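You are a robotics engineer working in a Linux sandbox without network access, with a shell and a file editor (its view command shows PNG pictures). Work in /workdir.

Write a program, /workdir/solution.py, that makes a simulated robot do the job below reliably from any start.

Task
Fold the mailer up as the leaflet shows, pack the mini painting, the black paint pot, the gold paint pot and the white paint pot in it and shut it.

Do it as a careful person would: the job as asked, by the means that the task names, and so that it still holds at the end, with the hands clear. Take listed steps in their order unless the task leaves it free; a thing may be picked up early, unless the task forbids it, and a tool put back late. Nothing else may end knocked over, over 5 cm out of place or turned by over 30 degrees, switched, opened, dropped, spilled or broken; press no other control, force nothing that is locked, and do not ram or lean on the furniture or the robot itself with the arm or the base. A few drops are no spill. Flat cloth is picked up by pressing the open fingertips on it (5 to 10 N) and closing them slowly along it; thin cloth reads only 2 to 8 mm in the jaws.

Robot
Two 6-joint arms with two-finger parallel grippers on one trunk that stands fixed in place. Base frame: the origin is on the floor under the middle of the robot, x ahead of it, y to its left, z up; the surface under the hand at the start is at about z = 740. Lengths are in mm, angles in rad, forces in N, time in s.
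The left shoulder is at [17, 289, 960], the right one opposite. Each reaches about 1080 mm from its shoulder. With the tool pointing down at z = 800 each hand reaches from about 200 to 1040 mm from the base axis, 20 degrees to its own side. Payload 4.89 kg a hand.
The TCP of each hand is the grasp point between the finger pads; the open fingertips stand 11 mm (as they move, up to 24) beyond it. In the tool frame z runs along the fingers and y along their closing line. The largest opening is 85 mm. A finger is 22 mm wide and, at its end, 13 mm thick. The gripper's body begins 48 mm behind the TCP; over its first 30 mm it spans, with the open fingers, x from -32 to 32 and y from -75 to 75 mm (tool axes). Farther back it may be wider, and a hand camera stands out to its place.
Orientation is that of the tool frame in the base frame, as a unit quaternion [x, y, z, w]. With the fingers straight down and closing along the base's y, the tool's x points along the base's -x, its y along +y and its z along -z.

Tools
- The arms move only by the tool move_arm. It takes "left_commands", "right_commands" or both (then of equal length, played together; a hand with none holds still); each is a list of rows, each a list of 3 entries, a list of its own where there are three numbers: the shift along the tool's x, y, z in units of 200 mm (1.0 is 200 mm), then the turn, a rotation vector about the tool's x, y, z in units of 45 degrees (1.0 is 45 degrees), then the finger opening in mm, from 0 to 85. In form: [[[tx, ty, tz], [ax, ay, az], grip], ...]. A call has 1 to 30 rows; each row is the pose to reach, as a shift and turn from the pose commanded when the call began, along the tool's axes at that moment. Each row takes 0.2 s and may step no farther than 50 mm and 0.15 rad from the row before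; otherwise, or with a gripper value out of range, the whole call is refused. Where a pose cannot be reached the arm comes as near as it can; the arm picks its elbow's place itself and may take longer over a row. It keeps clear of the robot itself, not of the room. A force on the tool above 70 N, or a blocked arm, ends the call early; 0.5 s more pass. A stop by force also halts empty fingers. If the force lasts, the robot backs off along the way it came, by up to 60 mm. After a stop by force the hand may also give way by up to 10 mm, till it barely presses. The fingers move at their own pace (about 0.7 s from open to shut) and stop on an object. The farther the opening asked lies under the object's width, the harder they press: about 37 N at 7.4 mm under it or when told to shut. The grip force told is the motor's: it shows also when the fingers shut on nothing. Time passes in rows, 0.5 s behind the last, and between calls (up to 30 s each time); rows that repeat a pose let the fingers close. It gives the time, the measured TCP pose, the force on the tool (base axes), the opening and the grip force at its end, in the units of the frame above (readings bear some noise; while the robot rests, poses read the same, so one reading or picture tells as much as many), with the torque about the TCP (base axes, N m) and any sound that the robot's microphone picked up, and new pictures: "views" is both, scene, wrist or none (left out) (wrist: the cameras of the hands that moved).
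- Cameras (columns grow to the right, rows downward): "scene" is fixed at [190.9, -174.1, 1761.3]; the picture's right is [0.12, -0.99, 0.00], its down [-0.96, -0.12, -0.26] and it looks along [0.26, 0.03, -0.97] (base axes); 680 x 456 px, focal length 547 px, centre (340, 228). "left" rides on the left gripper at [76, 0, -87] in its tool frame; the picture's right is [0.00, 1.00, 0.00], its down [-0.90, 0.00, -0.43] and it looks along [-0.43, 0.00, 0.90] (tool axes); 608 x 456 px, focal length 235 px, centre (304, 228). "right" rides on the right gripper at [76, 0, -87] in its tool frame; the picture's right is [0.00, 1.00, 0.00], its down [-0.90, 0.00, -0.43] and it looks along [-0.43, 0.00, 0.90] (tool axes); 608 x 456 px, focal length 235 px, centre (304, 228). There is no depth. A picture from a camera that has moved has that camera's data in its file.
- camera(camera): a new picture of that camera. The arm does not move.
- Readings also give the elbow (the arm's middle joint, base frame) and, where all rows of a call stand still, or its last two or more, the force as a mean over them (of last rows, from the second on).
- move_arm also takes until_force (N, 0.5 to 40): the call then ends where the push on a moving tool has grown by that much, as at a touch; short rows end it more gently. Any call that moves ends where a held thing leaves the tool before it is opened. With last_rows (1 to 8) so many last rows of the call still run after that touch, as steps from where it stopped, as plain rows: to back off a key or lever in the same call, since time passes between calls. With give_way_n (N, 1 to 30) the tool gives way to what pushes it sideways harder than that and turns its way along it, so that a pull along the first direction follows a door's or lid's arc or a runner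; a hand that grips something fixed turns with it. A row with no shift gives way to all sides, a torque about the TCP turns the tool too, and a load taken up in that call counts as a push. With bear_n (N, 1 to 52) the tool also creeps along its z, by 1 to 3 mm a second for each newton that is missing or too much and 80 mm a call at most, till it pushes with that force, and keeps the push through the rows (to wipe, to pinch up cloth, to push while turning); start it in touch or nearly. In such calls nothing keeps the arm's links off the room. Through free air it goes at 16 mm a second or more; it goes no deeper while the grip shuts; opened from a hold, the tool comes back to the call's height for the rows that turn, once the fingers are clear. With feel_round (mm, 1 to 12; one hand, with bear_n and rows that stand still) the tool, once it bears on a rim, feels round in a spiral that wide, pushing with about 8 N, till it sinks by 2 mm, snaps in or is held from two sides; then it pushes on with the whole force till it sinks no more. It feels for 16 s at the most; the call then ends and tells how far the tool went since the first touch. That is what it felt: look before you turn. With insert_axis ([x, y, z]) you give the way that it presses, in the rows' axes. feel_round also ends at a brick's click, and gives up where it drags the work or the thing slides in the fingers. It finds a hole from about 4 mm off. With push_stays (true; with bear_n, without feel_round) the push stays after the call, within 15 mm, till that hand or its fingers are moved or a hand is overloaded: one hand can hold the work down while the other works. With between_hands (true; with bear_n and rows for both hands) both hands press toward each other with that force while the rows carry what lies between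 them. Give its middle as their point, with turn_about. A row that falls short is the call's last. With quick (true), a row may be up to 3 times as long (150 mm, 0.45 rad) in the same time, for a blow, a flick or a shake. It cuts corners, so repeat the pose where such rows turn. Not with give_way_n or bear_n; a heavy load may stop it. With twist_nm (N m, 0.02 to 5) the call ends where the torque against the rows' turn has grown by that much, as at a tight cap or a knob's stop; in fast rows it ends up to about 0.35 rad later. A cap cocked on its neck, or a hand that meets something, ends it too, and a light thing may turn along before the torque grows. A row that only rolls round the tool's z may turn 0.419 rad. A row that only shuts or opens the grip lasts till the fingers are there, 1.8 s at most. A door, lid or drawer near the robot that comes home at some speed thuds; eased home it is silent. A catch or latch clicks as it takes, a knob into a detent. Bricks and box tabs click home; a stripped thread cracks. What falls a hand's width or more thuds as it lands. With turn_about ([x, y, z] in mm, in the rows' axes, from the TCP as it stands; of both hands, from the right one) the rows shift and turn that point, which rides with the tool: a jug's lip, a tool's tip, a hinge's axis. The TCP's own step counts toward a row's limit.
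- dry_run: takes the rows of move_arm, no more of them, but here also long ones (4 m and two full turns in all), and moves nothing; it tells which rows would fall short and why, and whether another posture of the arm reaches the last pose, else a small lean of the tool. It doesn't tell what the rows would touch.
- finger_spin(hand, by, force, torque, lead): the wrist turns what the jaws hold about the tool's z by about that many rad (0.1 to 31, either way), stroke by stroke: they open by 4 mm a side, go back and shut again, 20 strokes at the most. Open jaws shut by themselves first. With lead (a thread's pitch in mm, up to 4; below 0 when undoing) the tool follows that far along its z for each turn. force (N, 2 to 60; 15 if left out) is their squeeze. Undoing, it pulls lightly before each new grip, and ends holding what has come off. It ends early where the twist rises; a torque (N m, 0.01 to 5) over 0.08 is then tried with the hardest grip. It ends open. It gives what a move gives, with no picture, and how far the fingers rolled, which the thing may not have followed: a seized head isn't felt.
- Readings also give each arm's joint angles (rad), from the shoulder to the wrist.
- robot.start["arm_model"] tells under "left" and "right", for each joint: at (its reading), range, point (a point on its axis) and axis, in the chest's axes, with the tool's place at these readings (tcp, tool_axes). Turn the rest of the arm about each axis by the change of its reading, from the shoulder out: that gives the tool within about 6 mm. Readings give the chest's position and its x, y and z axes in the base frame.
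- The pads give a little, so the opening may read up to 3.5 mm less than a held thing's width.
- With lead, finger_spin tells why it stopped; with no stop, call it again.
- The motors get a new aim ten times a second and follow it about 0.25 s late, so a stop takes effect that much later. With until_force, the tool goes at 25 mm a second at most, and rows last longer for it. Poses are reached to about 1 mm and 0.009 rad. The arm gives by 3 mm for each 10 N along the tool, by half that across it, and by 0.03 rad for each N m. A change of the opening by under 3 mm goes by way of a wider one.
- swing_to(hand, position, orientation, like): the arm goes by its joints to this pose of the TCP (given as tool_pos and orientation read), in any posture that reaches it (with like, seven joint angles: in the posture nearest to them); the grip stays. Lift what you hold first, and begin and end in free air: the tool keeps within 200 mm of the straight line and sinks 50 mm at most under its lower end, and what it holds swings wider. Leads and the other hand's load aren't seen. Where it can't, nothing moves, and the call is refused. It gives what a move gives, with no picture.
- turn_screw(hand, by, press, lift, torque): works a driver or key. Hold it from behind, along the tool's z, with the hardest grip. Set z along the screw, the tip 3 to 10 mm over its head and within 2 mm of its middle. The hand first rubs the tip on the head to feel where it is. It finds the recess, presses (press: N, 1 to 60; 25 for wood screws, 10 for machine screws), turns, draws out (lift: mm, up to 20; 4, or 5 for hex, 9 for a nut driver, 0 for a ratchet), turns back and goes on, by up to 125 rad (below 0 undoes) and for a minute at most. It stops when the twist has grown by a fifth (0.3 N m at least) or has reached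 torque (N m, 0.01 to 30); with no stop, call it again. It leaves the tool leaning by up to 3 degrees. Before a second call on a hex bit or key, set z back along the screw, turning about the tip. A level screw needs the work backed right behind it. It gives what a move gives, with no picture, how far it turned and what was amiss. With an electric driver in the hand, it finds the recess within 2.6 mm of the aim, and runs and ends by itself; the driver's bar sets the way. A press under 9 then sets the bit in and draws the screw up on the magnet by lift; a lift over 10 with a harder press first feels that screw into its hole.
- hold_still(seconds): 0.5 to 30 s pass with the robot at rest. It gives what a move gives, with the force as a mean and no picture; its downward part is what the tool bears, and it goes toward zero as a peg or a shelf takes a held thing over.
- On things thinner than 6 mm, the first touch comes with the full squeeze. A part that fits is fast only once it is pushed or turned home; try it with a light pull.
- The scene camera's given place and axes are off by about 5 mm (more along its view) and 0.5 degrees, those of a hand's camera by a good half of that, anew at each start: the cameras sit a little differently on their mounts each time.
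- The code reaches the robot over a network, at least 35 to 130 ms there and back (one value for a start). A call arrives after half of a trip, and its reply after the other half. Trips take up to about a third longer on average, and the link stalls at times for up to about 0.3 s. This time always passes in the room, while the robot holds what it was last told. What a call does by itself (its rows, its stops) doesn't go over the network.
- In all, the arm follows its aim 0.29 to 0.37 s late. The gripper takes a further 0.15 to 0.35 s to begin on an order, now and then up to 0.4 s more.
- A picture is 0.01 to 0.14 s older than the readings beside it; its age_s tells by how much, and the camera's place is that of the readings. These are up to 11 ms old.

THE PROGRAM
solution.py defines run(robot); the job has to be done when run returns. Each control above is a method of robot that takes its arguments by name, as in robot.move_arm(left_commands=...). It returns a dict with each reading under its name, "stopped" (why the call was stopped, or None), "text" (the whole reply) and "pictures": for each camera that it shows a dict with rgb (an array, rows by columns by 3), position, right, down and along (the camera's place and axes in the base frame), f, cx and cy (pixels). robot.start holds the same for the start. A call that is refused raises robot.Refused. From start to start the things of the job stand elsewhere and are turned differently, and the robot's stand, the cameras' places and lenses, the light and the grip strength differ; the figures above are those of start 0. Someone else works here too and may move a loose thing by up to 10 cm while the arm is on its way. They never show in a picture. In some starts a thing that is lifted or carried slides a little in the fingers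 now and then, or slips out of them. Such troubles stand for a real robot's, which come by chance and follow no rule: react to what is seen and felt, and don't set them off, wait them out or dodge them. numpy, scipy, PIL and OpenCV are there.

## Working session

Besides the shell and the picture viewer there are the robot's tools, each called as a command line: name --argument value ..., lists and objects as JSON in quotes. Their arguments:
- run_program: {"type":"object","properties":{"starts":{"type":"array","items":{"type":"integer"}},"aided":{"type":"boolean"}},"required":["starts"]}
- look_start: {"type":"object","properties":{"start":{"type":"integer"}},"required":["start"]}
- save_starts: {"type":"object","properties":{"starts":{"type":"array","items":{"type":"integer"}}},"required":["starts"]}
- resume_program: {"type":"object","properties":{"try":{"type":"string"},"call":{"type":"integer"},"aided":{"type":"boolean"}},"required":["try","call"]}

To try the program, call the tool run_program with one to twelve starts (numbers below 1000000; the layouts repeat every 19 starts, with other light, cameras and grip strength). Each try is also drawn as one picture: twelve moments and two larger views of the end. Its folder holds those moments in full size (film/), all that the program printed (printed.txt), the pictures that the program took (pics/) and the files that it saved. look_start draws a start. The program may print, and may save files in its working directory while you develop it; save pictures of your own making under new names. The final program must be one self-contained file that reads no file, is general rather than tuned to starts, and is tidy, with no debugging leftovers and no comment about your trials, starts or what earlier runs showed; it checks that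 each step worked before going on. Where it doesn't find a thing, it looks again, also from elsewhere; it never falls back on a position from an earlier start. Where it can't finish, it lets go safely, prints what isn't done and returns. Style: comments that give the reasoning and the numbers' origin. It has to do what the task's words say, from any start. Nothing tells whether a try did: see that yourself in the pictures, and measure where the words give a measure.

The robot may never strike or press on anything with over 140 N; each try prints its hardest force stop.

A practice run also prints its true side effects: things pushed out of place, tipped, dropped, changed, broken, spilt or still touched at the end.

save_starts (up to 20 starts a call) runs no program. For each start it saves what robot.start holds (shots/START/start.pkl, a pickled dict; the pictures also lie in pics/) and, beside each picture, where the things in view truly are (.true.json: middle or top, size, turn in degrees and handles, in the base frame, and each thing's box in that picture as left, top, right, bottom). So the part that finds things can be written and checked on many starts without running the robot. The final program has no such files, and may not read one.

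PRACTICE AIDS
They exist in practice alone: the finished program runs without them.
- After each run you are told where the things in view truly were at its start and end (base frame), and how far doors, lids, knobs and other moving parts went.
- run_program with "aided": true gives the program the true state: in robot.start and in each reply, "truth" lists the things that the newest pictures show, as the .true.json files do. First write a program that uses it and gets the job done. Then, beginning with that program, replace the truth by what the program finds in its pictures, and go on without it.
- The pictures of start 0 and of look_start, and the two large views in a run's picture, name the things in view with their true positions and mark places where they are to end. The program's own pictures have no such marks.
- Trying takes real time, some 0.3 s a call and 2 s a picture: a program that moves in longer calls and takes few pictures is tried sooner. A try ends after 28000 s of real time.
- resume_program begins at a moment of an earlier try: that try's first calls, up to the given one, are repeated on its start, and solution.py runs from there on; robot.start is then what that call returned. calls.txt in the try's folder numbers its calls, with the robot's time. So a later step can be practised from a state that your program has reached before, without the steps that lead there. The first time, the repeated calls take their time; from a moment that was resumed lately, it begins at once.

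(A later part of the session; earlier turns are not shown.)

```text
truly, at the start (base frame, mm): mailer middle [447.0, 303.0, 741.0], turned -114.0 degrees; mini painting middle [492.0, -113.0, 754.0], turned -102.0 degrees; mailer inside top [450.0, 302.0, 743.0], turned -114.0 degrees; black paint pot middle [460.0, -5.0, 758.0], turned -114.0 degrees; gold paint pot middle [535.0, -26.0, 758.0], turned -105.0 degrees; white paint pot middle [610.0, -47.0, 758.0], turned -96.0 degrees; mailer back wall middle [519.0, 271.0, 741.0], turned to -0.0 degrees (shut 90.0, open 0.0); mailer left back ear middle [562.0, 372.0, 741.0], turned to 0.0 degrees (shut 90.0, open 0.0); mailer left outer wall middle [495.0, 412.0, 741.0], turned to -0.0 degrees (shut 90.0, open 0.0); mailer left wall top middle [507.0, 440.0, 741.0], turned to -0.0 degrees (shut 90.0, open 0.0); mailer lid middle [590.0, 240.0, 741.0], turned to -0.0 degrees (shut 90.0, open 0.0); mailer left lid wing middle [631.0, 331.0, 741.0], turned to 0.0 degrees (shut 90.0, open 0.0); mailer front wall middle [375.0, 335.0, 741.0], turned to 0.0 degrees (shut 90.0, open 0.0); mailer left inner wall middle [519.0, 467.0, 741.0], turned to -0.0 degrees (shut 90.0, open 0.0); mailer left front ear middle [420.0, 435.0, 741.0], turned to -0.0 degrees (shut 90.0, open 0.0); mailer right back ear middle [473.0, 171.0, 741.0], turned to 0.0 degrees (shut 90.0, open 0.0)
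truly, at the end (base frame, mm): mailer middle [501.0, 338.0, 741.0], turned -88.0 degrees; mailer left wall top middle [498.0, 425.0, 797.0], turned to 83.7 degrees (shut 90.0, open 0.0); mailer right wall top middle [504.0, 250.0, 797.0], turned to 82.8 degrees (shut 90.0, open 0.0); mailer left lid wing middle [499.0, 417.0, 774.0], turned to 91.8 degrees (shut 90.0, open 0.0); mailer right lid wing middle [504.0, 259.0, 774.0], turned to 92.5 degrees (shut 90.0, open 0.0); mailer left outer wall middle [498.0, 429.0, 769.0], turned to 89.5 degrees (shut 90.0, open 0.0); mailer left inner wall middle [498.0, 422.0, 771.0], turned to 95.5 degrees (shut 90.0, open 0.0); mailer right outer wall middle [504.0, 247.0, 769.0], turned to 89.5 degrees (shut 90.0, open 0.0); mailer right inner wall middle [503.0, 254.0, 771.0], turned to 96.4 degrees (shut 90.0, open 0.0); mailer lid middle [501.0, 338.0, 794.0], turned to 91.3 degrees (shut 90.0, open 0.0); mailer front wall middle [449.0, 336.0, 769.0], turned to 89.0 degrees (shut 90.0, open 0.0); mailer tuck flap middle [452.0, 336.0, 768.0], turned to 88.3 degrees (shut 90.0, open 0.0); mailer back wall middle [551.0, 339.0, 769.0], turned to 91.4 degrees (shut 90.0, open 0.0); small goods board middle [523.0, -75.0, 743.0], turned -106.0 degrees
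truly, parts that move: mailer back wall turns from 90 (shut) to 0 (open) degrees: -0 at the start, -0.1 to 148.3 on the way, 91.4 at the end; mailer left back ear turns from 90 (shut) to 0 (open) degrees: 0 at the start, -28.1 to 165.7 on the way, 89.5 at the end; mailer left outer wall turns from 90 (shut) to 0 (open) degrees: -0 at the start, -0.2 to 90.8 on the way, 89.5 at the end; mailer left wall top turns from 90 (shut) to 0 (open) degrees: -0 at the start, -0 to 95.3 on the way, 83.7 at the end; mailer lid turns from 90 (shut) to 0 (open) degrees: -0 at the start, -2.8 to 91.3 on the way, 91.3 at the end; mailer left lid wing turns from 90 (shut) to 0 (open) degrees: 0 at the start, 0 to 156 on the way, 91.8 at the end; mailer front wall turns from 90 (shut) to 0 (open) degrees: 0 at the start, 0 to 138.9 on the way, 89 at the end; mailer left inner wall turns from 90 (shut) to 0 (open) degrees: -0 at the start, -0 to 100 on the way, 95.5 at the end
The mailer is folded, packed and shut.

start 104: the program ran to its end; ended at 817 s after 409 calls; force stops 0; side effects: none; picture: runs/050_start104/film.png
truly, at the start (base frame, mm): mailer middle [458.0, 198.0, 741.0], turned -91.0 degrees; mini painting middle [491.0, -204.0, 754.0], turned -130.0 degrees; mailer inside top [462.0, 198.0, 743.0], turned -91.0 degrees; black paint pot middle [514.0, -94.0, 758.0], turned -142.0 degrees; gold paint pot middle [570.0, -148.0, 758.0], turned -133.0 degrees; white paint pot middle [626.0, -202.0, 758.0], turned -124.0 degrees; mailer back wall middle [537.0, 197.0, 741.0], turned to -0.0 degrees (shut 90.0, open 0.0); mailer right back ear middle [534.0, 87.0, 741.0], turned to 0.0 degrees (shut 90.0, open 0.0); mailer lid middle [614.0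, 196.0, 741.0], turned to -0.0 degrees (shut 90.0, open 0.0); mailer right lid wing middle [613.0, 96.0, 741.0], turned to 0.0 degrees (shut 90.0, open 0.0); mailer right outer wall middle [456.0, 79.0, 741.0], turned to -0.0 degrees (shut 90.0, open 0.0); mailer right wall top middle [456.0, 48.0, 741.0], turned to -0.0 degrees (shut 90.0, open 0.0); mailer left back ear middle [537.0, 306.0, 741.0], turned to 0.0 degrees (shut 90.0, open 0.0); mailer tuck flap middle [688.0, 195.0, 741.0], turned to -0.0 degrees (shut 90.0, open 0.0); mailer left lid wing middle [616.0, 295.0, 741.0], turned to 0.0 degrees (shut 90.0, open 0.0); mailer front wall middle [379.0, 199.0, 741.0], turned to 0.0 degrees (shut 90.0, open 0.0)
truly, at the end (base frame, mm): mailer left wall top middle [501.0, 424.0, 796.0], turned to 90.6 degrees (shut 90.0, open 0.0); mailer right wall top middle [503.0, 249.0, 797.0], turned to 89.8 degrees (shut 90.0, open 0.0); mailer left lid wing middle [502.0, 415.0, 774.0], turned to 91.3 degrees (shut 90.0, open 0.0); mailer right lid wing middle [504.0, 258.0, 774.0], turned to 92.5 degrees (shut 90.0, open 0.0); mailer left outer wall middle [501.0, 427.0, 769.0], turned to 89.5 degrees (shut 90.0, open 0.0); mailer right outer wall middle [503.0, 245.0, 769.0], turned to 89.5 degrees (shut 90.0, open 0.0); mailer left inner wall middle [501.0, 420.0, 770.0], turned to 88.6 degrees (shut 90.0, open 0.0); mailer right inner wall middle [503.0, 252.0, 770.0], turned to 89.5 degrees (shut 90.0, open 0.0); mailer lid middle [502.0, 336.0, 794.0], turned to 91.3 degrees (shut 90.0, open 0.0); mailer front wall middle [450.0, 336.0, 769.0], turned to 89.0 degrees (shut 90.0, open 0.0); mailer tuck flap middle [453.0, 336.0, 768.0], turned to 88.3 degrees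 (shut 90.0, open 0.0); mailer back wall middle [553.0, 337.0, 769.0], turned to 91.4 degrees (shut 90.0, open 0.0)
truly, parts that move: mailer back wall turns from 90 (shut) to 0 (open) degrees: -0 at the start, -0.1 to 148.3 on the way, 91.4 at the end; mailer right back ear turns from 90 (shut) to 0 (open) degrees: 0 at the start, -12.2 to 164.8 on the way, 89.9 at the end; mailer lid turns from 90 (shut) to 0 (open) degrees: -0 at the start, -0 to 91.3 on the way, 91.3 at the end; mailer right lid wing turns from 90 (shut) to 0 (open) degrees: 0 at the start, 0 to 157.3 on the way, 92.5 at the end; mailer right outer wall turns from 90 (shut) to 0 (open) degrees: -0 at the start, -0 to 90.7 on the way, 89.5 at the end; mailer right wall top turns from 90 (shut) to 0 (open) degrees: -0 at the start, -0 to 97.5 on the way, 89.8 at the end; mailer left back ear turns from 90 (shut) to 0 (open) degrees: 0 at the start, -27.9 to 164.8 on the way, 89.4 at the end; mailer tuck flap turns from 90 (shut) to 0 (open) degrees: -0 at the start, -0 to 116.6 on the way, 88.3 at the end
Setback: the gold paint pot is not in the fingers.
The mailer is folded, packed and shut.

start 105: the program ran to its end; ended at 814 s after 397 calls; force stops 0; side effects: none; picture: runs/050_start105/film.png
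truly, at the start (base frame, mm): mailer middle [461.0, 171.0, 741.0], turned -112.0 degrees; mini painting middle [588.0, -153.0, 754.0], turned 88.0 degrees; mailer inside top [464.0, 170.0, 743.0], turned -112.0 degrees; black paint pot middle [638.0, -254.0, 758.0], turned 76.0 degrees; gold paint pot middle [561.0, -246.0, 758.0], turned 85.0 degrees; white paint pot middle [483.0, -238.0, 758.0], turned 94.0 degrees; mailer back wall middle [534.0, 142.0, 741.0], turned to -0.0 degrees (shut 90.0, open 0.0); mailer left back ear middle [573.0, 244.0, 741.0], turned to 0.0 degrees (shut 90.0, open 0.0); mailer lid middle [606.0, 113.0, 741.0], turned to -0.0 degrees (shut 90.0, open 0.0); mailer left outer wall middle [505.0, 281.0, 741.0], turned to -0.0 degrees (shut 90.0, open 0.0); mailer left lid wing middle [643.0, 205.0, 741.0], turned to 0.0 degrees (shut 90.0, open 0.0); mailer left wall top middle [516.0, 310.0, 741.0], turned to -0.0 degrees (shut 90.0, open 0.0); mailer right back ear middle [492.0, 40.0, 741.0], turned to 0.0 degrees (shut 90.0, open 0.0); mailer front wall middle [387.0, 200.0, 741.0], turned to 0.0 degrees (shut 90.0, open 0.0); mailer left inner wall middle [527.0, 338.0, 741.0], turned to -0.0 degrees (shut 90.0, open 0.0); mailer left front ear middle [429.0, 302.0, 741.0], turned to -0.0 degrees (shut 90.0, open 0.0)
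truly, at the end (base frame, mm): mailer left wall top middle [503.0, 425.0, 796.0], turned to 93.0 degrees (shut 90.0, open 0.0); mailer right wall top middle [506.0, 250.0, 797.0], turned to 87.6 degrees (shut 90.0, open 0.0); mailer left lid wing middle [503.0, 416.0, 774.0], turned to 92.5 degrees (shut 90.0, open 0.0); mailer right lid wing middle [507.0, 259.0, 774.0], turned to 92.0 degrees (shut 90.0, open 0.0); mailer left outer wall middle [502.0, 428.0, 769.0], turned to 89.5 degrees (shut 90.0, open 0.0); mailer right outer wall middle [506.0, 246.0, 769.0], turned to 89.5 degrees (shut 90.0, open 0.0); mailer left inner wall middle [503.0, 421.0, 769.0], turned to 86.3 degrees (shut 90.0, open 0.0); mailer right inner wall middle [506.0, 254.0, 770.0], turned to 91.6 degrees (shut 90.0, open 0.0); mailer lid middle [505.0, 337.0, 794.0], turned to 91.3 degrees (shut 90.0, open 0.0); mailer front wall middle [452.0, 336.0, 769.0], turned to 89.0 degrees (shut 90.0, open 0.0); mailer tuck flap middle [455.0, 336.0, 768.0], turned to 88.3 degrees (shut 90.0, open 0.0); mailer back wall middle [555.0, 338.0, 769.0], turned to 91.4 degrees (shut 90.0, open 0.0)
truly, parts that move: mailer back wall turns from 90 (shut) to 0 (open) degrees: -0 at the start, -0 to 149.5 on the way, 91.4 at the end; mailer left back ear turns from 90 (shut) to 0 (open) degrees: 0 at the start, -33.2 to 163.4 on the way, 89.4 at the end; mailer lid turns from 90 (shut) to 0 (open) degrees: -0 at the start, -2.8 to 91.3 on the way, 91.3 at the end; mailer left outer wall turns from 90 (shut) to 0 (open) degrees: -0 at the start, -0.2 to 90.8 on the way, 89.5 at the end; mailer left lid wing turns from 90 (shut) to 0 (open) degrees: 0 at the start, 0 to 157.2 on the way, 92.5 at the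 end; mailer left wall top turns from 90 (shut) to 0 (open) degrees: -0 at the start, -0 to 96.7 on the way, 93 at the end; mailer right back ear turns from 90 (shut) to 0 (open) degrees: 0 at the start, -14.9 to 168.5 on the way, 89.4 at the end; mailer front wall turns from 90 (shut) to 0 (open) degrees: 0 at the start, 0 to 143.9 on the way, 89 at the end
The mailer is folded, packed and shut.

start 106: the program ran to its end; ended at 772 s after 396 calls; force stops 0; side effects: none; picture: runs/050_start106/film.png
truly, at the start (base frame, mm): mailer middle [813.0, 201.0, 741.0], turned -30.0 degrees; mini painting middle [787.0, -124.0, 754.0], turned 157.0 degrees; mailer inside top [815.0, 205.0, 743.0], turned -30.0 degrees; black paint pot middle [899.0, -114.0, 758.0], turned 145.0 degrees; gold paint pot middle [863.0, -184.0, 758.0], turned 154.0 degrees; white paint pot middle [827.0, -253.0, 758.0], turned 163.0 degrees; mailer left inner wall middle [657.0, 291.0, 741.0], turned to -0.0 degrees (shut 90.0, open 0.0); mailer left wall top middle [683.0, 276.0, 741.0], turned to -0.0 degrees (shut 90.0, open 0.0); mailer left front ear middle [679.0, 189.0, 741.0], turned to -0.0 degrees (shut 90.0, open 0.0); mailer left outer wall middle [710.0, 260.0, 741.0], turned to -0.0 degrees (shut 90.0, open 0.0); small goods board middle [817.0, -162.0, 743.0], turned 153.0 degrees; mailer left back ear middle [756.0, 323.0, 741.0], turned to 0.0 degrees (shut 90.0, open 0.0); mailer front wall middle [773.0, 133.0, 741.0], turned to 0.0 degrees (shut 90.0, open 0.0); mailer left lid wing middle [805.0, 387.0, 741.0], turned to 0.0 degrees (shut 90.0, open 0.0); mailer back wall middle [852.0, 270.0, 741.0], turned to -0.0 degrees (shut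 90.0, open 0.0)
truly, at the end (base frame, mm): mailer right wall top middle [703.0, 147.0, 797.0], turned to 82.3 degrees (shut 90.0, open 0.0); mailer left wall top middle [701.0, 323.0, 797.0], turned to 82.8 degrees (shut 90.0, open 0.0); mailer right lid wing middle [703.0, 157.0, 774.0], turned to 92.8 degrees (shut 90.0, open 0.0); mailer left lid wing middle [702.0, 314.0, 774.0], turned to 92.4 degrees (shut 90.0, open 0.0); mailer right outer wall middle [703.0, 144.0, 769.0], turned to 89.5 degrees (shut 90.0, open 0.0); mailer right inner wall middle [703.0, 151.0, 771.0], turned to 96.9 degrees (shut 90.0, open 0.0); mailer left outer wall middle [701.0, 326.0, 769.0], turned to 89.5 degrees (shut 90.0, open 0.0); mailer left inner wall middle [701.0, 319.0, 771.0], turned to 96.4 degrees (shut 90.0, open 0.0); mailer lid middle [702.0, 235.0, 794.0], turned to 91.3 degrees (shut 90.0, open 0.0); mailer front wall middle [650.0, 235.0, 769.0], turned to 89.0 degrees (shut 90.0, open 0.0); mailer tuck flap middle [653.0, 235.0, 768.0], turned to 88.3 degrees (shut 90.0, open 0.0); mailer back wall middle [753.0, 235.0, 769.0], turned to 91.4 degrees (shut 90.0, open 0.0); small goods board middle [817.0, -162.0, 743.0], turned 153.0 degrees
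truly, parts that move: mailer left inner wall turns from 90 (shut) to 0 (open) degrees: -0 at the start, -0 to 104.4 on the way, 96.4 at the end; mailer left wall top turns from 90 (shut) to 0 (open) degrees: -0 at the start, -0 to 92.7 on the way, 82.8 at the end; mailer left front ear turns from 90 (shut) to 0 (open) degrees: -0 at the start, -19.6 to 169.8 on the way, 89.4 at the end; mailer left outer wall turns from 90 (shut) to 0 (open) degrees: -0 at the start, -0.2 to 90.8 on the way, 89.5 at the end; mailer left back ear turns from 90 (shut) to 0 (open) degrees: 0 at the start, -26.9 to 163.8 on the way, 89.4 at the end; mailer front wall turns from 90 (shut) to 0 (open) degrees: 0 at the start, 0 to 143.3 on the way, 89 at the end; mailer left lid wing turns from 90 (shut) to 0 (open) degrees: 0 at the start, 0 to 157.2 on the way, 92.4 at the end; mailer back wall turns from 90 (shut) to 0 (open) degrees: -0 at the start, -0 to 147.5 on the way, 91.4 at the end
The mailer is folded, packed and shut.

start 107: the program ran to its end; ended at 843 s after 426 calls; force stops 0; side effects: none; picture: runs/050_start107/film.png
truly, at the start (base frame, mm): mailer middle [484.0, 292.0, 741.0], turned -100.0 degrees; mini painting middle [442.0, -122.0, 754.0], turned 160.0 degrees; mailer inside top [488.0, 292.0, 743.0], turned -100.0 degrees; black paint pot middle [554.0, -106.0, 758.0], turned 148.0 degrees; gold paint pot middle [522.0, -177.0, 758.0], turned 157.0 degrees; white paint pot middle [489.0, -248.0, 758.0], turned 166.0 degrees; mailer leaflet middle [755.0, -147.0, 873.0], turned -92.0 degrees; mailer left lid wing middle [656.0, 364.0, 741.0], turned to 0.0 degrees (shut 90.0, open 0.0); mailer left back ear middle [579.0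, 388.0, 741.0], turned to 0.0 degrees (shut 90.0, open 0.0); mailer lid middle [638.0, 266.0, 741.0], turned to -0.0 degrees (shut 90.0, open 0.0); mailer tuck flap middle [711.0, 254.0, 741.0], turned to -0.0 degrees (shut 90.0, open 0.0); mailer back wall middle [562.0, 279.0, 741.0], turned to -0.0 degrees (shut 90.0, open 0.0); mailer left outer wall middle [504.0, 409.0, 741.0], turned to -0.0 degrees (shut 90.0, open 0.0); small goods board middle [475.0, -159.0, 743.0], turned 156.0 degrees; mailer left wall top middle [509.0, 440.0, 741.0], turned to -0.0 degrees (shut 90.0, open 0.0); mailer left inner wall middle [514.0, 469.0, 741.0], turned to -0.0 degrees (shut 90.0, open 0.0)
truly, at the end (base frame, mm): mailer middle [495.0, 337.0, 741.0], turned -90.0 degrees; mailer right wall top middle [495.0, 250.0, 797.0], turned to 83.2 degrees (shut 90.0, open 0.0); mailer left wall top middle [495.0, 425.0, 797.0], turned to 86.3 degrees (shut 90.0, open 0.0); mailer right lid wing middle [496.0, 259.0, 774.0], turned to 92.5 degrees (shut 90.0, open 0.0); mailer left lid wing middle [496.0, 416.0, 774.0], turned to 91.6 degrees (shut 90.0, open 0.0); mailer right outer wall middle [495.0, 246.0, 769.0], turned to 89.5 degrees (shut 90.0, open 0.0); mailer right inner wall middle [495.0, 253.0, 771.0], turned to 96.0 degrees (shut 90.0, open 0.0); mailer left outer wall middle [495.0, 428.0, 769.0], turned to 89.5 degrees (shut 90.0, open 0.0); mailer left inner wall middle [495.0, 421.0, 770.0], turned to 92.9 degrees (shut 90.0, open 0.0); mailer lid middle [495.0, 337.0, 794.0], turned to 91.3 degrees (shut 90.0, open 0.0); mailer front wall middle [443.0, 337.0, 769.0], turned to 89.0 degrees (shut 90.0, open 0.0); mailer tuck flap middle [446.0, 337.0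, 768.0], turned to 88.3 degrees (shut 90.0, open 0.0); mailer back wall middle [546.0, 337.0, 769.0], turned to 91.4 degrees (shut 90.0, open 0.0); small goods board middle [475.0, -159.0, 743.0], turned 156.0 degrees
truly, parts that move: mailer left lid wing turns from 90 (shut) to 0 (open) degrees: 0 at the start, 0 to 155.8 on the way, 91.6 at the end; mailer left back ear turns from 90 (shut) to 0 (open) degrees: 0 at the start, -27.8 to 164.4 on the way, 89.5 at the end; mailer lid turns from 90 (shut) to 0 (open) degrees: -0 at the start, -1.5 to 91.3 on the way, 91.3 at the end; mailer tuck flap turns from 90 (shut) to 0 (open) degrees: -0 at the start, -0 to 115.1 on the way, 88.3 at the end; mailer back wall turns from 90 (shut) to 0 (open) degrees: -0 at the start, -0 to 148.2 on the way, 91.4 at the end; mailer left outer wall turns from 90 (shut) to 0 (open) degrees: -0 at the start, -0.2 to 90.8 on the way, 89.5 at the end; mailer left wall top turns from 90 (shut) to 0 (open) degrees: -0 at the start, -0 to 95.9 on the way, 86.3 at the end; mailer left inner wall turns from 90 (shut) to 0 (open) degrees: -0 at the start, -0 to 102 on the way, 92.9 at the end
The mailer is folded, packed and shut.

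start 108: the program ran to its end; ended at 833 s after 405 calls; force stops 0; side effects: none; picture: runs/050_start108/film.png
truly, at the start (base frame, mm): mailer middle [538.0, 237.0, 741.0], turned -95.0 degrees; mini painting middle [524.0, -117.0, 754.0], turned 170.0 degrees; mailer inside top [542.0, 236.0, 743.0], turned -95.0 degrees; black paint pot middle [631.0, -82.0, 758.0], turned 158.0 degrees; gold paint pot middle [612.0, -158.0, 758.0], turned 167.0 degrees; white paint pot middle [593.0, -233.0, 758.0], turned 176.0 degrees; mailer back wall middle [617.0, 230.0, 741.0], turned to -0.0 degrees (shut 90.0, open 0.0); mailer right outer wall middle [528.0, 119.0, 741.0], turned to -0.0 degrees (shut 90.0, open 0.0); mailer right back ear middle [606.0, 121.0, 741.0], turned to 0.0 degrees (shut 90.0, open 0.0); small goods board middle [563.0, -147.0, 743.0], turned 166.0 degrees; mailer leaflet middle [836.0, -124.0, 873.0], turned -86.0 degrees; mailer front wall middle [460.0, 244.0, 741.0], turned to 0.0 degrees (shut 90.0, open 0.0); mailer right wall top middle [525.0, 88.0, 741.0], turned to -0.0 degrees (shut 90.0, open 0.0); mailer right front ear middle [451.0, 134.0, 741.0], turned to -0.0 degrees (shut 90.0, open 0.0); mailer lid middle [694.0, 223.0, 741.0], turned to -0.0 degrees (shut 90.0, open 0.0); mailer right inner wall middle [523.0, 58.0, 741.0], turned to -0.0 degrees (shut 90.0, open 0.0)
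truly, at the end (base frame, mm): mailer left wall top middle [505.0, 432.0, 797.0], turned to 89.2 degrees (shut 90.0, open 0.0); mailer right wall top middle [510.0, 256.0, 797.0], turned to 90.2 degrees (shut 90.0, open 0.0); mailer left lid wing middle [506.0, 423.0, 774.0], turned to 92.1 degrees (shut 90.0, open 0.0); mailer right lid wing middle [511.0, 265.0, 774.0], turned to 91.9 degrees (shut 90.0, open 0.0); mailer left outer wall middle [505.0, 435.0, 769.0], turned to 89.5 degrees (shut 90.0, open 0.0); mailer left inner wall middle [505.0, 428.0, 770.0], turned to 90.0 degrees (shut 90.0, open 0.0); mailer right outer wall middle [510.0, 253.0, 769.0], turned to 89.5 degrees (shut 90.0, open 0.0); mailer right inner wall middle [510.0, 260.0, 770.0], turned to 89.0 degrees (shut 90.0, open 0.0); mailer lid middle [508.0, 344.0, 794.0], turned to 91.3 degrees (shut 90.0, open 0.0); mailer front wall middle [456.0, 342.0, 769.0], turned to 89.0 degrees (shut 90.0, open 0.0); mailer tuck flap middle [459.0, 342.0, 768.0], turned to 88.3 degrees (shut 90.0, open 0.0); mailer back wall middle [558.0, 345.0, 769.0], turned to 91.4 degrees (shut 90.0, open 0.0); small goods board middle [563.0, -147.0, 743.0], turned 166.0 degrees
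truly, parts that move: mailer back wall turns from 90 (shut) to 0 (open) degrees: -0 at the start, -0.1 to 149.4 on the way, 91.4 at the end; mailer right outer wall turns from 90 (shut) to 0 (open) degrees: -0 at the start, -0 to 90.7 on the way, 89.5 at the end; mailer right back ear turns from 90 (shut) to 0 (open) degrees: 0 at the start, -14.6 to 166.7 on the way, 89.4 at the end; mailer front wall turns from 90 (shut) to 0 (open) degrees: 0 at the start, 0 to 140.2 on the way, 89 at the end; mailer right wall top turns from 90 (shut) to 0 (open) degrees: -0 at the start, -0 to 98.1 on the way, 90.2 at the end; mailer right front ear turns from 90 (shut) to 0 (open) degrees: -0 at the start, -11.5 to 167 on the way, 89.4 at the end; mailer lid turns from 90 (shut) to 0 (open) degrees: -0 at the start, -0 to 91.3 on the way, 91.3 at the end; mailer right inner wall turns from 90 (shut) to 0 (open) degrees: -0 at the start, -0 to 104.3 on the way, 89 at the end
Setback: the white paint pot is not in the fingers.
The mailer is folded, packed and shut.

start 109: the program ran to its end; ended at 785 s after 397 calls; force stops 0; side effects: none; picture: runs/050_start109/film.png
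truly, at the start (base frame, mm): mailer middle [460.0, 235.0, 741.0], turned -98.0 degrees; mini painting middle [484.0, -221.0, 754.0], turned -65.0 degrees; mailer inside top [464.0, 234.0, 743.0], turned -98.0 degrees; black paint pot middle [394.0, -153.0, 758.0], turned -77.0 degrees; gold paint pot middle [467.0, -126.0, 758.0], turned -68.0 degrees; white paint pot middle [540.0, -98.0, 758.0], turned -59.0 degrees; mailer leaflet middle [774.0, -95.0, 873.0], turned -88.0 degrees; mailer left lid wing middle [630.0, 310.0, 741.0], turned to 0.0 degrees (shut 90.0, open 0.0); mailer tuck flap middle [688.0, 201.0, 741.0], turned to -0.0 degrees (shut 90.0, open 0.0); mailer lid middle [615.0, 212.0, 741.0], turned to -0.0 degrees (shut 90.0, open 0.0); small goods board middle [487.0, -172.0, 743.0], turned -69.0 degrees; mailer left back ear middle [553.0, 332.0, 741.0], turned to 0.0 degrees (shut 90.0, open 0.0); mailer back wall middle [538.0, 223.0, 741.0], turned to -0.0 degrees (shut 90.0, open 0.0); mailer right lid wing middle [601.0, 114.0, 741.0], turned to 0.0 degrees (shut 90.0, open 0.0); mailer left outer wall middle [477.0, 352.0, 741.0], turned to -0.0 degrees (shut 90.0, open 0.0); mailer left wall top middle [482.0, 383.0, 741.0], turned to -0.0 degrees (shut 90.0, open 0.0)
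truly, at the end (base frame, mm): mailer right wall top middle [506.0, 249.0, 797.0], turned to 85.8 degrees (shut 90.0, open 0.0); mailer left wall top middle [502.0, 424.0, 797.0], turned to 86.5 degrees (shut 90.0, open 0.0); mailer right lid wing middle [507.0, 258.0, 774.0], turned to 91.8 degrees (shut 90.0, open 0.0); mailer left lid wing middle [503.0, 415.0, 774.0], turned to 91.6 degrees (shut 90.0, open 0.0); mailer right outer wall middle [506.0, 245.0, 769.0], turned to 89.5 degrees (shut 90.0, open 0.0); mailer left outer wall middle [502.0, 427.0, 769.0], turned to 89.5 degrees (shut 90.0, open 0.0); mailer right inner wall middle [506.0, 253.0, 770.0], turned to 93.4 degrees (shut 90.0, open 0.0); mailer left inner wall middle [502.0, 420.0, 770.0], turned to 92.7 degrees (shut 90.0, open 0.0); mailer lid middle [505.0, 336.0, 794.0], turned to 91.3 degrees (shut 90.0, open 0.0); mailer front wall middle [452.0, 335.0, 769.0], turned to 89.0 degrees (shut 90.0, open 0.0); mailer tuck flap middle [455.0, 335.0, 768.0], turned to 88.3 degrees (shut 90.0, open 0.0); mailer back wall middle [555.0, 338.0, 769.0], turned to 91.4 degrees (shut 90.0, open 0.0); small goods board middle [487.0, -172.0, 743.0], turned -69.0 degrees; mailer leaflet middle [774.0, -95.0, 873.0], turned -88.0 degrees
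truly, parts that move: mailer left lid wing turns from 90 (shut) to 0 (open) degrees: 0 at the start, 0 to 155.8 on the way, 91.6 at the end; mailer tuck flap turns from 90 (shut) to 0 (open) degrees: -0 at the start, -0 to 117.8 on the way, 88.3 at the end; mailer lid turns from 90 (shut) to 0 (open) degrees: -0 at the start, -0 to 91.3 on the way, 91.3 at the end; mailer left back ear turns from 90 (shut) to 0 (open) degrees: 0 at the start, -27.9 to 165.7 on the way, 89.4 at the end; mailer back wall turns from 90 (shut) to 0 (open) degrees: -0 at the start, -0.1 to 148.3 on the way, 91.4 at the end; mailer right lid wing turns from 90 (shut) to 0 (open) degrees: 0 at the start, 0 to 156.2 on the way, 91.8 at the end; mailer left outer wall turns from 90 (shut) to 0 (open) degrees: -0 at the start, -0.2 to 90.8 on the way, 89.5 at the end; mailer left wall top turns from 90 (shut) to 0 (open) degrees: -0 at the start, -0 to 97.9 on the way, 86.5 at the end
The mailer is folded, packed and shut.

start 110: the program ran to its end; ended at 776 s after 392 calls; force stops 0; side effects: none; picture: runs/050_start110/film.png
truly, at the start (base frame, mm): mailer middle [552.0, 179.0, 741.0], turned 6.0 degrees; mini painting middle [541.0, -166.0, 754.0], turned -79.0 degrees; mailer inside top [551.0, 183.0, 743.0], turned 6.0 degrees; black paint pot middle [470.0, -79.0, 758.0], turned -91.0 degrees; gold paint pot middle [547.0, -70.0, 758.0], turned -82.0 degrees; white paint pot middle [625.0, -60.0, 758.0], turned -73.0 degrees; small goods board middle [555.0, -119.0, 743.0], turned -83.0 degrees; mailer right lid wing middle [634.0, 346.0, 741.0], turned to 0.0 degrees (shut 90.0, open 0.0); mailer lid middle [535.0, 335.0, 741.0], turned to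 -0.0 degrees (shut 90.0, open 0.0); mailer tuck flap middle [527.0, 408.0, 741.0], turned to -0.0 degrees (shut 90.0, open 0.0); mailer right back ear middle [653.0, 268.0, 741.0], turned to 0.0 degrees (shut 90.0, open 0.0); mailer back wall middle [543.0, 258.0, 741.0], turned to -0.0 degrees (shut 90.0, open 0.0); mailer leaflet middle [841.0, -134.0, 873.0], turned -90.0 degrees; mailer left lid wing middle [436.0, 325.0, 741.0], turned to 0.0 degrees (shut 90.0, open 0.0); mailer right outer wall middle [670.0, 192.0, 741.0], turned to -0.0 degrees (shut 90.0, open 0.0); mailer right wall top middle [700.0, 195.0, 741.0], turned to -0.0 degrees (shut 90.0, open 0.0)
truly, at the end (base frame, mm): mailer right wall top middle [500.0, 245.0, 797.0], turned to 85.3 degrees (shut 90.0, open 0.0); mailer left wall top middle [502.0, 420.0, 797.0], turned to 89.0 degrees (shut 90.0, open 0.0); mailer left lid wing middle [503.0, 411.0, 774.0], turned to 92.2 degrees (shut 90.0, open 0.0); mailer right lid wing middle [501.0, 253.0, 774.0], turned to 91.4 degrees (shut 90.0, open 0.0); mailer right outer wall middle [500.0, 241.0, 769.0], turned to 89.5 degrees (shut 90.0, open 0.0); mailer left outer wall middle [502.0, 423.0, 769.0], turned to 89.5 degrees (shut 90.0, open 0.0); mailer right inner wall middle [500.0, 248.0, 770.0], turned to 93.9 degrees (shut 90.0, open 0.0); mailer left inner wall middle [502.0, 416.0, 770.0], turned to 90.2 degrees (shut 90.0, open 0.0); mailer lid middle [502.0, 332.0, 794.0], turned to 91.3 degrees (shut 90.0, open 0.0); mailer front wall middle [449.0, 333.0, 769.0], turned to 89.0 degrees (shut 90.0, open 0.0); mailer tuck flap middle [452.0, 333.0, 768.0], turned to 88.3 degrees (shut 90.0, open 0.0); mailer back wall middle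 [552.0, 332.0, 769.0], turned to 91.4 degrees (shut 90.0, open 0.0); small goods board middle [555.0, -119.0, 743.0], turned -83.0 degrees
truly, parts that move: mailer right lid wing turns from 90 (shut) to 0 (open) degrees: 0 at the start, 0 to 155.7 on the way, 91.4 at the end; mailer lid turns from 90 (shut) to 0 (open) degrees: -0 at the start, -0.2 to 91.3 on the way, 91.3 at the end; mailer tuck flap turns from 90 (shut) to 0 (open) degrees: -0 at the start, -0 to 115.8 on the way, 88.3 at the end; mailer right back ear turns from 90 (shut) to 0 (open) degrees: 0 at the start, -15.4 to 163.3 on the way, 89.4 at the end; mailer back wall turns from 90 (shut) to 0 (open) degrees: -0 at the start, -0.1 to 149.7 on the way, 91.4 at the end; mailer left lid wing turns from 90 (shut) to 0 (open) degrees: 0 at the start, 0 to 156.9 on the way, 92.2 at the end; mailer right outer wall turns from 90 (shut) to 0 (open) degrees: -0 at the start, -0 to 90.7 on the way, 89.5 at the end; mailer right wall top turns from 90 (shut) to 0 (open) degrees: -0 at the start, -0 to 98 on the way, 85.3 at the end
The mailer is folded, packed and shut.

start 111: the program ran to its end; ended at 845 s after 430 calls; force stops 0; side effects: none; picture: runs/050_start111/film.png
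truly, at the start (base frame, mm): mailer middle [602.0, 217.0, 741.0], turned -67.0 degrees; mini painting middle [602.0, -194.0, 754.0], turned 98.0 degrees; mailer inside top [606.0, 219.0, 743.0], turned -67.0 degrees; black paint pot middle [668.0, -285.0, 758.0], turned 86.0 degrees; gold paint pot middle [590.0, -290.0, 758.0], turned 95.0 degrees; white paint pot middle [512.0, -295.0, 758.0], turned 104.0 degrees; mailer back wall middle [675.0, 248.0, 741.0], turned to -0.0 degrees (shut 90.0, open 0.0); mailer left back ear middle [631.0, 349.0, 741.0], turned to 0.0 degrees (shut 90.0, open 0.0); mailer left outer wall middle [556.0, 327.0, 741.0], turned to -0.0 degrees (shut 90.0, open 0.0); mailer lid middle [747.0, 278.0, 741.0], turned to -0.0 degrees (shut 90.0, open 0.0); mailer left lid wing middle [708.0, 370.0, 741.0], turned to 0.0 degrees (shut 90.0, open 0.0); mailer front wall middle [530.0, 187.0, 741.0], turned to 0.0 degrees (shut 90.0, open 0.0); mailer left wall top middle [544.0, 355.0, 741.0], turned to -0.0 degrees (shut 90.0, open 0.0); mailer right back ear middle [717.0, 147.0, 741.0], turned to 0.0 degrees (shut 90.0, open 0.0); mailer left front ear middle [488.0, 288.0, 741.0], turned to -0.0 degrees (shut 90.0, open 0.0); mailer right outer wall middle [649.0, 108.0, 741.0], turned to -0.0 degrees (shut 90.0, open 0.0)
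truly, at the end (base frame, mm): mailer middle [508.0, 337.0, 741.0], turned -89.0 degrees; mailer left wall top middle [507.0, 425.0, 797.0], turned to 83.5 degrees (shut 90.0, open 0.0); mailer right wall top middle [510.0, 250.0, 797.0], turned to 83.7 degrees (shut 90.0, open 0.0); mailer left lid wing middle [508.0, 416.0, 774.0], turned to 91.8 degrees (shut 90.0, open 0.0); mailer right lid wing middle [510.0, 259.0, 774.0], turned to 91.8 degrees (shut 90.0, open 0.0); mailer left outer wall middle [507.0, 428.0, 769.0], turned to 89.5 degrees (shut 90.0, open 0.0); mailer right outer wall middle [510.0, 246.0, 769.0], turned to 89.5 degrees (shut 90.0, open 0.0); mailer left inner wall middle [507.0, 421.0, 771.0], turned to 95.7 degrees (shut 90.0, open 0.0); mailer right inner wall middle [510.0, 253.0, 771.0], turned to 95.5 degrees (shut 90.0, open 0.0); mailer lid middle [509.0, 337.0, 794.0], turned to 91.3 degrees (shut 90.0, open 0.0); mailer front wall middle [456.0, 336.0, 769.0], turned to 89.0 degrees (shut 90.0, open 0.0); mailer tuck flap middle [460.0, 337.0, 768.0], turned to 88.3 degrees (shut 90.0, open 0.0); mailer back wall middle [559.0, 338.0, 769.0], turned to 91.4 degrees (shut 90.0, open 0.0)
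truly, parts that move: mailer back wall turns from 90 (shut) to 0 (open) degrees: -0 at the start, -0 to 148.4 on the way, 91.4 at the end; mailer left back ear turns from 90 (shut) to 0 (open) degrees: 0 at the start, -28.3 to 165.7 on the way, 89.5 at the end; mailer left outer wall turns from 90 (shut) to 0 (open) degrees: -0 at the start, -0.2 to 90.8 on the way, 89.5 at the end; mailer lid turns from 90 (shut) to 0 (open) degrees: -0 at the start, -0 to 91.3 on the way, 91.3 at the end; mailer left lid wing turns from 90 (shut) to 0 (open) degrees: 0 at the start, 0 to 156.2 on the way, 91.8 at the end; mailer front wall turns from 90 (shut) to 0 (open) degrees: 0 at the start, 0 to 145 on the way, 89 at the end; mailer left wall top turns from 90 (shut) to 0 (open) degrees: -0 at the start, -0 to 95.4 on the way, 83.5 at the end; mailer right back ear turns from 90 (shut) to 0 (open) degrees: 0 at the start, -12.4 to 165.6 on the way, 90 at the end
Setback: stopped in row 8 (right hand): the held thing left the tool; the commanded pose is now the measured one.
The mailer is folded, packed and shut.
```

```bash
cd /workdir; for s in 100 101 102 103 104 105 106 107 108 109 110 111; do echo "== $s"; grep -E "WRONG|OFF|REFUSED|PRINT|SOUND" runs/050_start$s/log.txt | cut -c1-200; done
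```

```text
== 100
   SOUND 191 heard: click, click
  PRINT The mailer is folded, packed and shut.
== 101
   SOUND 155 heard: click
   SOUND 191 heard: click
  SPOT 24 whit overlook [ 471.2 -115.1    6. ] err[-124.    93.5    0. ] WRONG 
  SPOT 25 whit overlook [ 471.2 -115.1    6. ] err[-124.    93.5    0. ] WRONG 
  PRINT The mailer is folded, packed and shut.
== 102
   SOUND 191 heard: click, click
  SPOT 24 whit overlook [444.   16.3   6. ] err[16.2 -5.5  0. ] WRONG 
  SPOT 25 whit overlook [444.   16.3   6. ] err[16.2 -5.5  0. ] WRONG 
  PRINT Setback: stopped in row 14 (right hand): the held thing left the tool; the commanded pose is now the measured one.
  PRINT The mailer is folded, packed and shut.
== 103
   SOUND 152 heard: click
   SOUND 185 heard: click
  SPOT 24 blac overlook [317.8 -43.7   6. ] err[ 3.9 22.5  0. ] WRONG 
  SPOT 24 gold overlook [346.7  31.6   6. ] err[ 4.9 16.5  0. ] WRONG 
  SPOT 25 blac overlook [317.8 -43.7   6. ] err[ 3.9 22.5  0. ] WRONG 
  SPOT 25 gold overlook [346.7  32.1   6. ] err[ 5.4 16.5  0. ] WRONG 
  PRINT The mailer is folded, packed and shut.
== 104
   SOUND 155 heard: click
   SOUND 180 heard: click
  PRINT Setback: the gold paint pot is not in the fingers.
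  PRINT The mailer is folded, packed and shut.
== 105
   SOUND 155 heard: click
   SOUND 191 heard: click
  PRINT The mailer is folded, packed and shut.
== 106
  SEE 4 calibrate:901<_cal True [0.96, 0.61, 0.96, 0.96, 0.78]  err[-4.3 -4. ] 0.0 WRONG 
   SOUND 192 heard: click, click
  PRINT The mailer is folded, packed and shut.
== 107
   SOUND 155 heard: click
   SOUND 219 heard: click
  PRINT The mailer is folded, packed and shut.
== 108
   SOUND 162 heard: click
   SOUND 188 heard: click
  PRINT Setback: the white paint pot is not in the fingers.
  PRINT The mailer is folded, packed and shut.
== 109
   SOUND 155 heard: click
   SOUND 178 heard: click
  PRINT The mailer is folded, packed and shut.
== 110
   SOUND 153 heard: click
   SOUND 186 heard: click
  SPOT 32 blac pick [411.4 -29.9   6. ] err[-4.6 -0.5  0. ] WRONG 
  PRINT The mailer is folded, packed and shut.
== 111
   SOUND 188 heard: click, click
  SPOT 24 mini overlook [503.6  77.    6. ] 6 err[-11.9  27.    0. ] -1 WRONG 
  SPOT 24 gold overlook [582.9  58.6   6. ] err[-17.4  43.5   0. ] WRONG 
  SPOT 24 whit overlook [600.5 -11.6   6. ] err[-9.4 30.   0. ] WRONG 
  SPOT 25 mini overlook [503.6  77.5   6. ] 6 err[-11.4  27.    0. ] -1 WRONG 
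  SPOT 25 gold overlook [582.9  58.6   6. ] err[-17.4  43.5   0. ] WRONG 
  SPOT 25 whit overlook [600.5 -11.6   6. ] err[-9.4 30.   0. ] WRONG 
  PRINT Setback: stopped in row 8 (right hand): the held thing left the tool; the commanded pose is now the measured one.
  PRINT The mailer is folded, packed and shut.
```

```bash
cd /workdir && for s in 102 104; do echo "== $s"; grep -B14 -A32 "PRINT Setback" runs/050_start$s/log.txt | cut -c1-200; done
```

```text
== 102
528s #257 pack:1424  | l[-220  -41  222] g84.8
533s #258 look_in:1296  | r[-20 -78 100] g84.8
  SEE 35 look_in:1298<hunt True [0.88]  err[-0.4 -0.9] -0.1 
  SPOT 35 blac look_in [-39.1  29.9   2.8] err[-0.4 -0.9 -0.2] 
539s #261 stand_off:1307  | r[199 -79 129] g84.8
540s #262 pack:1424  | l[-221  -41  222] g84.8
543s #263 close_up:1286  | r[508 -60 175] g84.8
  SPOT 36 gold close_up [507.2 -40.8   6. ] err[-1.3 -2.   0. ] 
546s #265 pick:1345  | r[508 -41  76] g58.2
  SPOT 37 gold pick [506.7 -41.8   6. ] err[-2.3 -1.5  0. ] 
549s #267 pick:1350  | r[508 -42  20] g58.2
551s #268 pick:1352 gold@[508 -41  18]-30t0 | r[507 -41  17] g39.7
   STOP 269 stopped in row 14 (right hand): the held thing left the tool; the commanded pose is now the measured
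555s #269 put_in:1365 gold@[347 -31  12]-24t0 | r[224 -12  49] g0.1
  PRINT Setback: stopped in row 14 (right hand): the held thing left the tool; the commanded pose is now the measured one.
556s #270 withdraw:838  | r[227 -43 119] g0.1
560s #271 look:783  | l[-140  -41  221] g84.8 | r[142 -38 221] g85.3
   PIN left [-1.1  0.5  0. ] [-0.3 -0.3 -0.1] 
   PIN right [ 2.  -2.4 -0.2] [ 0.2  0.2 -0.3] 
  SEE 38 look:784<pack True [0.96]  err[ 0.1 -1. ] -0.0 
564s #276 pack:1424  | l[-222  -40  221] g84.8
567s #277 close_up:1286  | r[224 -33 175] g85.3
  SPOT 39 gold close_up [344.5 -31.8   0. ] err[-0.8  1.5  0. ] 
569s #279 pick:1345  | r[345 -34  69] g57.9
  SPOT 40 gold pick [346.5 -33.8   0. ] err[-2.8 -0.5  0. ] 
573s #281 pick:1350  | r[344 -33  14] g57.9
574s #282 pick:1352 gold@[345 -31  12]-24t0 | r[344 -32  11] g39.5
577s #283 put_in:1365 gold@[191 -10  52]-24t11 | r[190 -11  51] g39.5
  SEE 41 put_in:1366<transfer True [0.91]  err[-0.2 -0.8] -0.2 
579s #286 put_in:1368 gold@[22  0 85]-24t11 | r[21  0 84] g39.5
581s #287 put_in:1369 gold@[21 24 45]-24t11 | r[20 24 43] g39.5
583s #288 put_in:1370 gold@[22 25 17]-24t0 | r[21 24 16] g39.5
584s #289 put_in:1375 gold@[21 29 16]-24t0 | r[20 28 15] g39.5
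586s #290 put_in:1376 mail@[501 329 741]-90t0 mini@[-31 -16  11]-1t0 blac@[-40  31  15]-70t0 | r[20 28 16] g43.6
587s #291 put_in:1377  | r[20 28 42] g43.6
589s #292 put_in:1378  | r[ 10 -79  99] g43.6
591s #293 pack:1424  | l[-221  -41  220] g84.8
596s #294 look_in:1296  | r[-19 -78 100] g85.5
  SEE 42 look_in:1298<hunt True [0.84]  err[ 0.5 -0.1] -0.2 
  SPOT 42 gold look_in [19.9 27.6  2.8] err[-1.  -1.1 -0.2] 
601s #297 stand_off:1307  | r[200 -78 130] g85.5
603s #298 pack:1424  | l[-221  -41  220] g84.8
605s #299 close_up:1286  | r[436 -19 177] g85.5
  SPOT 43 whit close_up [436.9   1.    6. ] err[-0.3 -1.   0. ] 
608s #301 pick:1345  | r[438   1  78] g58.2
  SPOT 44 whit pick [435.9   1.    6. ] err[-0.3  0.   0. ] 
611s #303 pick:1350  | r[436   0  24] g58.2
== 104
540s #256 nudge:1403 blac@[-41  29  15]-147t0 | r[-9 28 12] g0.1
543s #257 nudge:1404  | r[ 10 -78 100] g0.1
544s #258 pack:1424  | l[-220  -39  221] g85.4
550s #259 look_in:1296  | r[-20 -78 100] g85.2
  SEE 35 look_in:1298<hunt True [0.86]  err[0.3 1.1] 0.2 
  SPOT 35 blac look_in [-40.2  29.4   2.8] err[ 0.3  0.6 -0.2] 
555s #262 stand_off:1307  | r[200 -77 130] g85.2
557s #263 pack:1424  | l[-220  -38  221] g85.4
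560s #264 close_up:1286  | r[492  56 176] g85.2
  SPOT 36 gold close_up [484.7  63.1   6. ] err[-0.5  0.   0. ] 
563s #266 pick:1345  | r[485  62  74] g57.8
  SPOT 37 gold pick [483.1  61.1   6. ] err[-2.5  1.5  0. ] 
566s #268 pick:1350 gold@[441  23  18]-136t0 | r[484  62  20] g57.8
568s #269 pick:1352  | r[485  64  16] g0.2
  PRINT Setback: the gold paint pot is not in the fingers.
570s #270 withdraw:838  | r[478  42  92] g0.2
574s #271 look:783  | l[-140  -39  221] g85.4 | r[139 -40 222] g85.2
  SEE 38 look:784<pack True [0.94]  err[-0.5  0.4] 0.3 
576s #274 pack:1424  | l[-221  -38  221] g85.4
579s #275 close_up:1286  | r[484  44 177] g85.2
  SPOT 39 gold close_up [441.6  21.3   6. ] err[0. 0. 0.] 
582s #277 pick:1345  | r[442  20  75] g58.3
  SPOT 40 gold pick [440.6  19.3   6. ] err[-2.  1.  0.] 
585s #279 pick:1350  | r[442  20  20] g58.1
587s #280 pick:1352  | r[442  22  17] g39.3
590s #281 put_in:1365 gold@[189 -11  51]-142t12 | r[190 -10  50] g38.8
  SEE 41 put_in:1366<transfer True [0.89]  err[-0.9  1.1] -0.0 
593s #284 put_in:1368 gold@[18 -1 85]-143t12 | r[19  0 84] g38.8
595s #285 put_in:1369 gold@[18 23 43]-143t12 | r[20 24 42] g38.8
597s #286 put_in:1370 gold@[19 22 17]-144t1 | r[20 24 16] g38.8
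598s #287 put_in:1375 gold@[19 27 16]-144t1 | r[20 28 15] g38.8
600s #288 put_in:1376  | r[20 28 15] g44.4
602s #289 put_in:1377  | r[20 27 42] g44.4
604s #290 put_in:1378  | r[ 10 -78 100] g44.4
605s #291 pack:1424  | l[-220  -39  221] g85.4
610s #292 look_in:1296  | r[-21 -78 100] g85.5
  SEE 42 look_in:1298<hunt True [0.86]  err[0.1 1.1] 0.2 
  SPOT 42 gold look_in [19.2 26.3  2.8] err[-0.4  1.1 -0.2] 
616s #295 stand_off:1307  | r[200 -78 130] g85.5
618s #296 pack:1424  | l[-220  -38  221] g85.4
621s #297 close_up:1286  | r[537  99 176] g85.5
  SPOT 43 whit close_up [537.6 119.8   6. ] err[0.5 1.5 0. ] 
623s #299 pick:1345  | r[538 120  78] g58.5
  SPOT 44 whit pick [538.1 119.8   6. ] err[0.5 1.  0. ] 
627s #301 pick:1350  | r[538 120  24] g58.5
629s #302 pick:1352  | r[538 120  20] g38.6
633s #303 put_in:1365 whit@[190  -9  55]-123t14 | r[190  -9  57] g38.6
```

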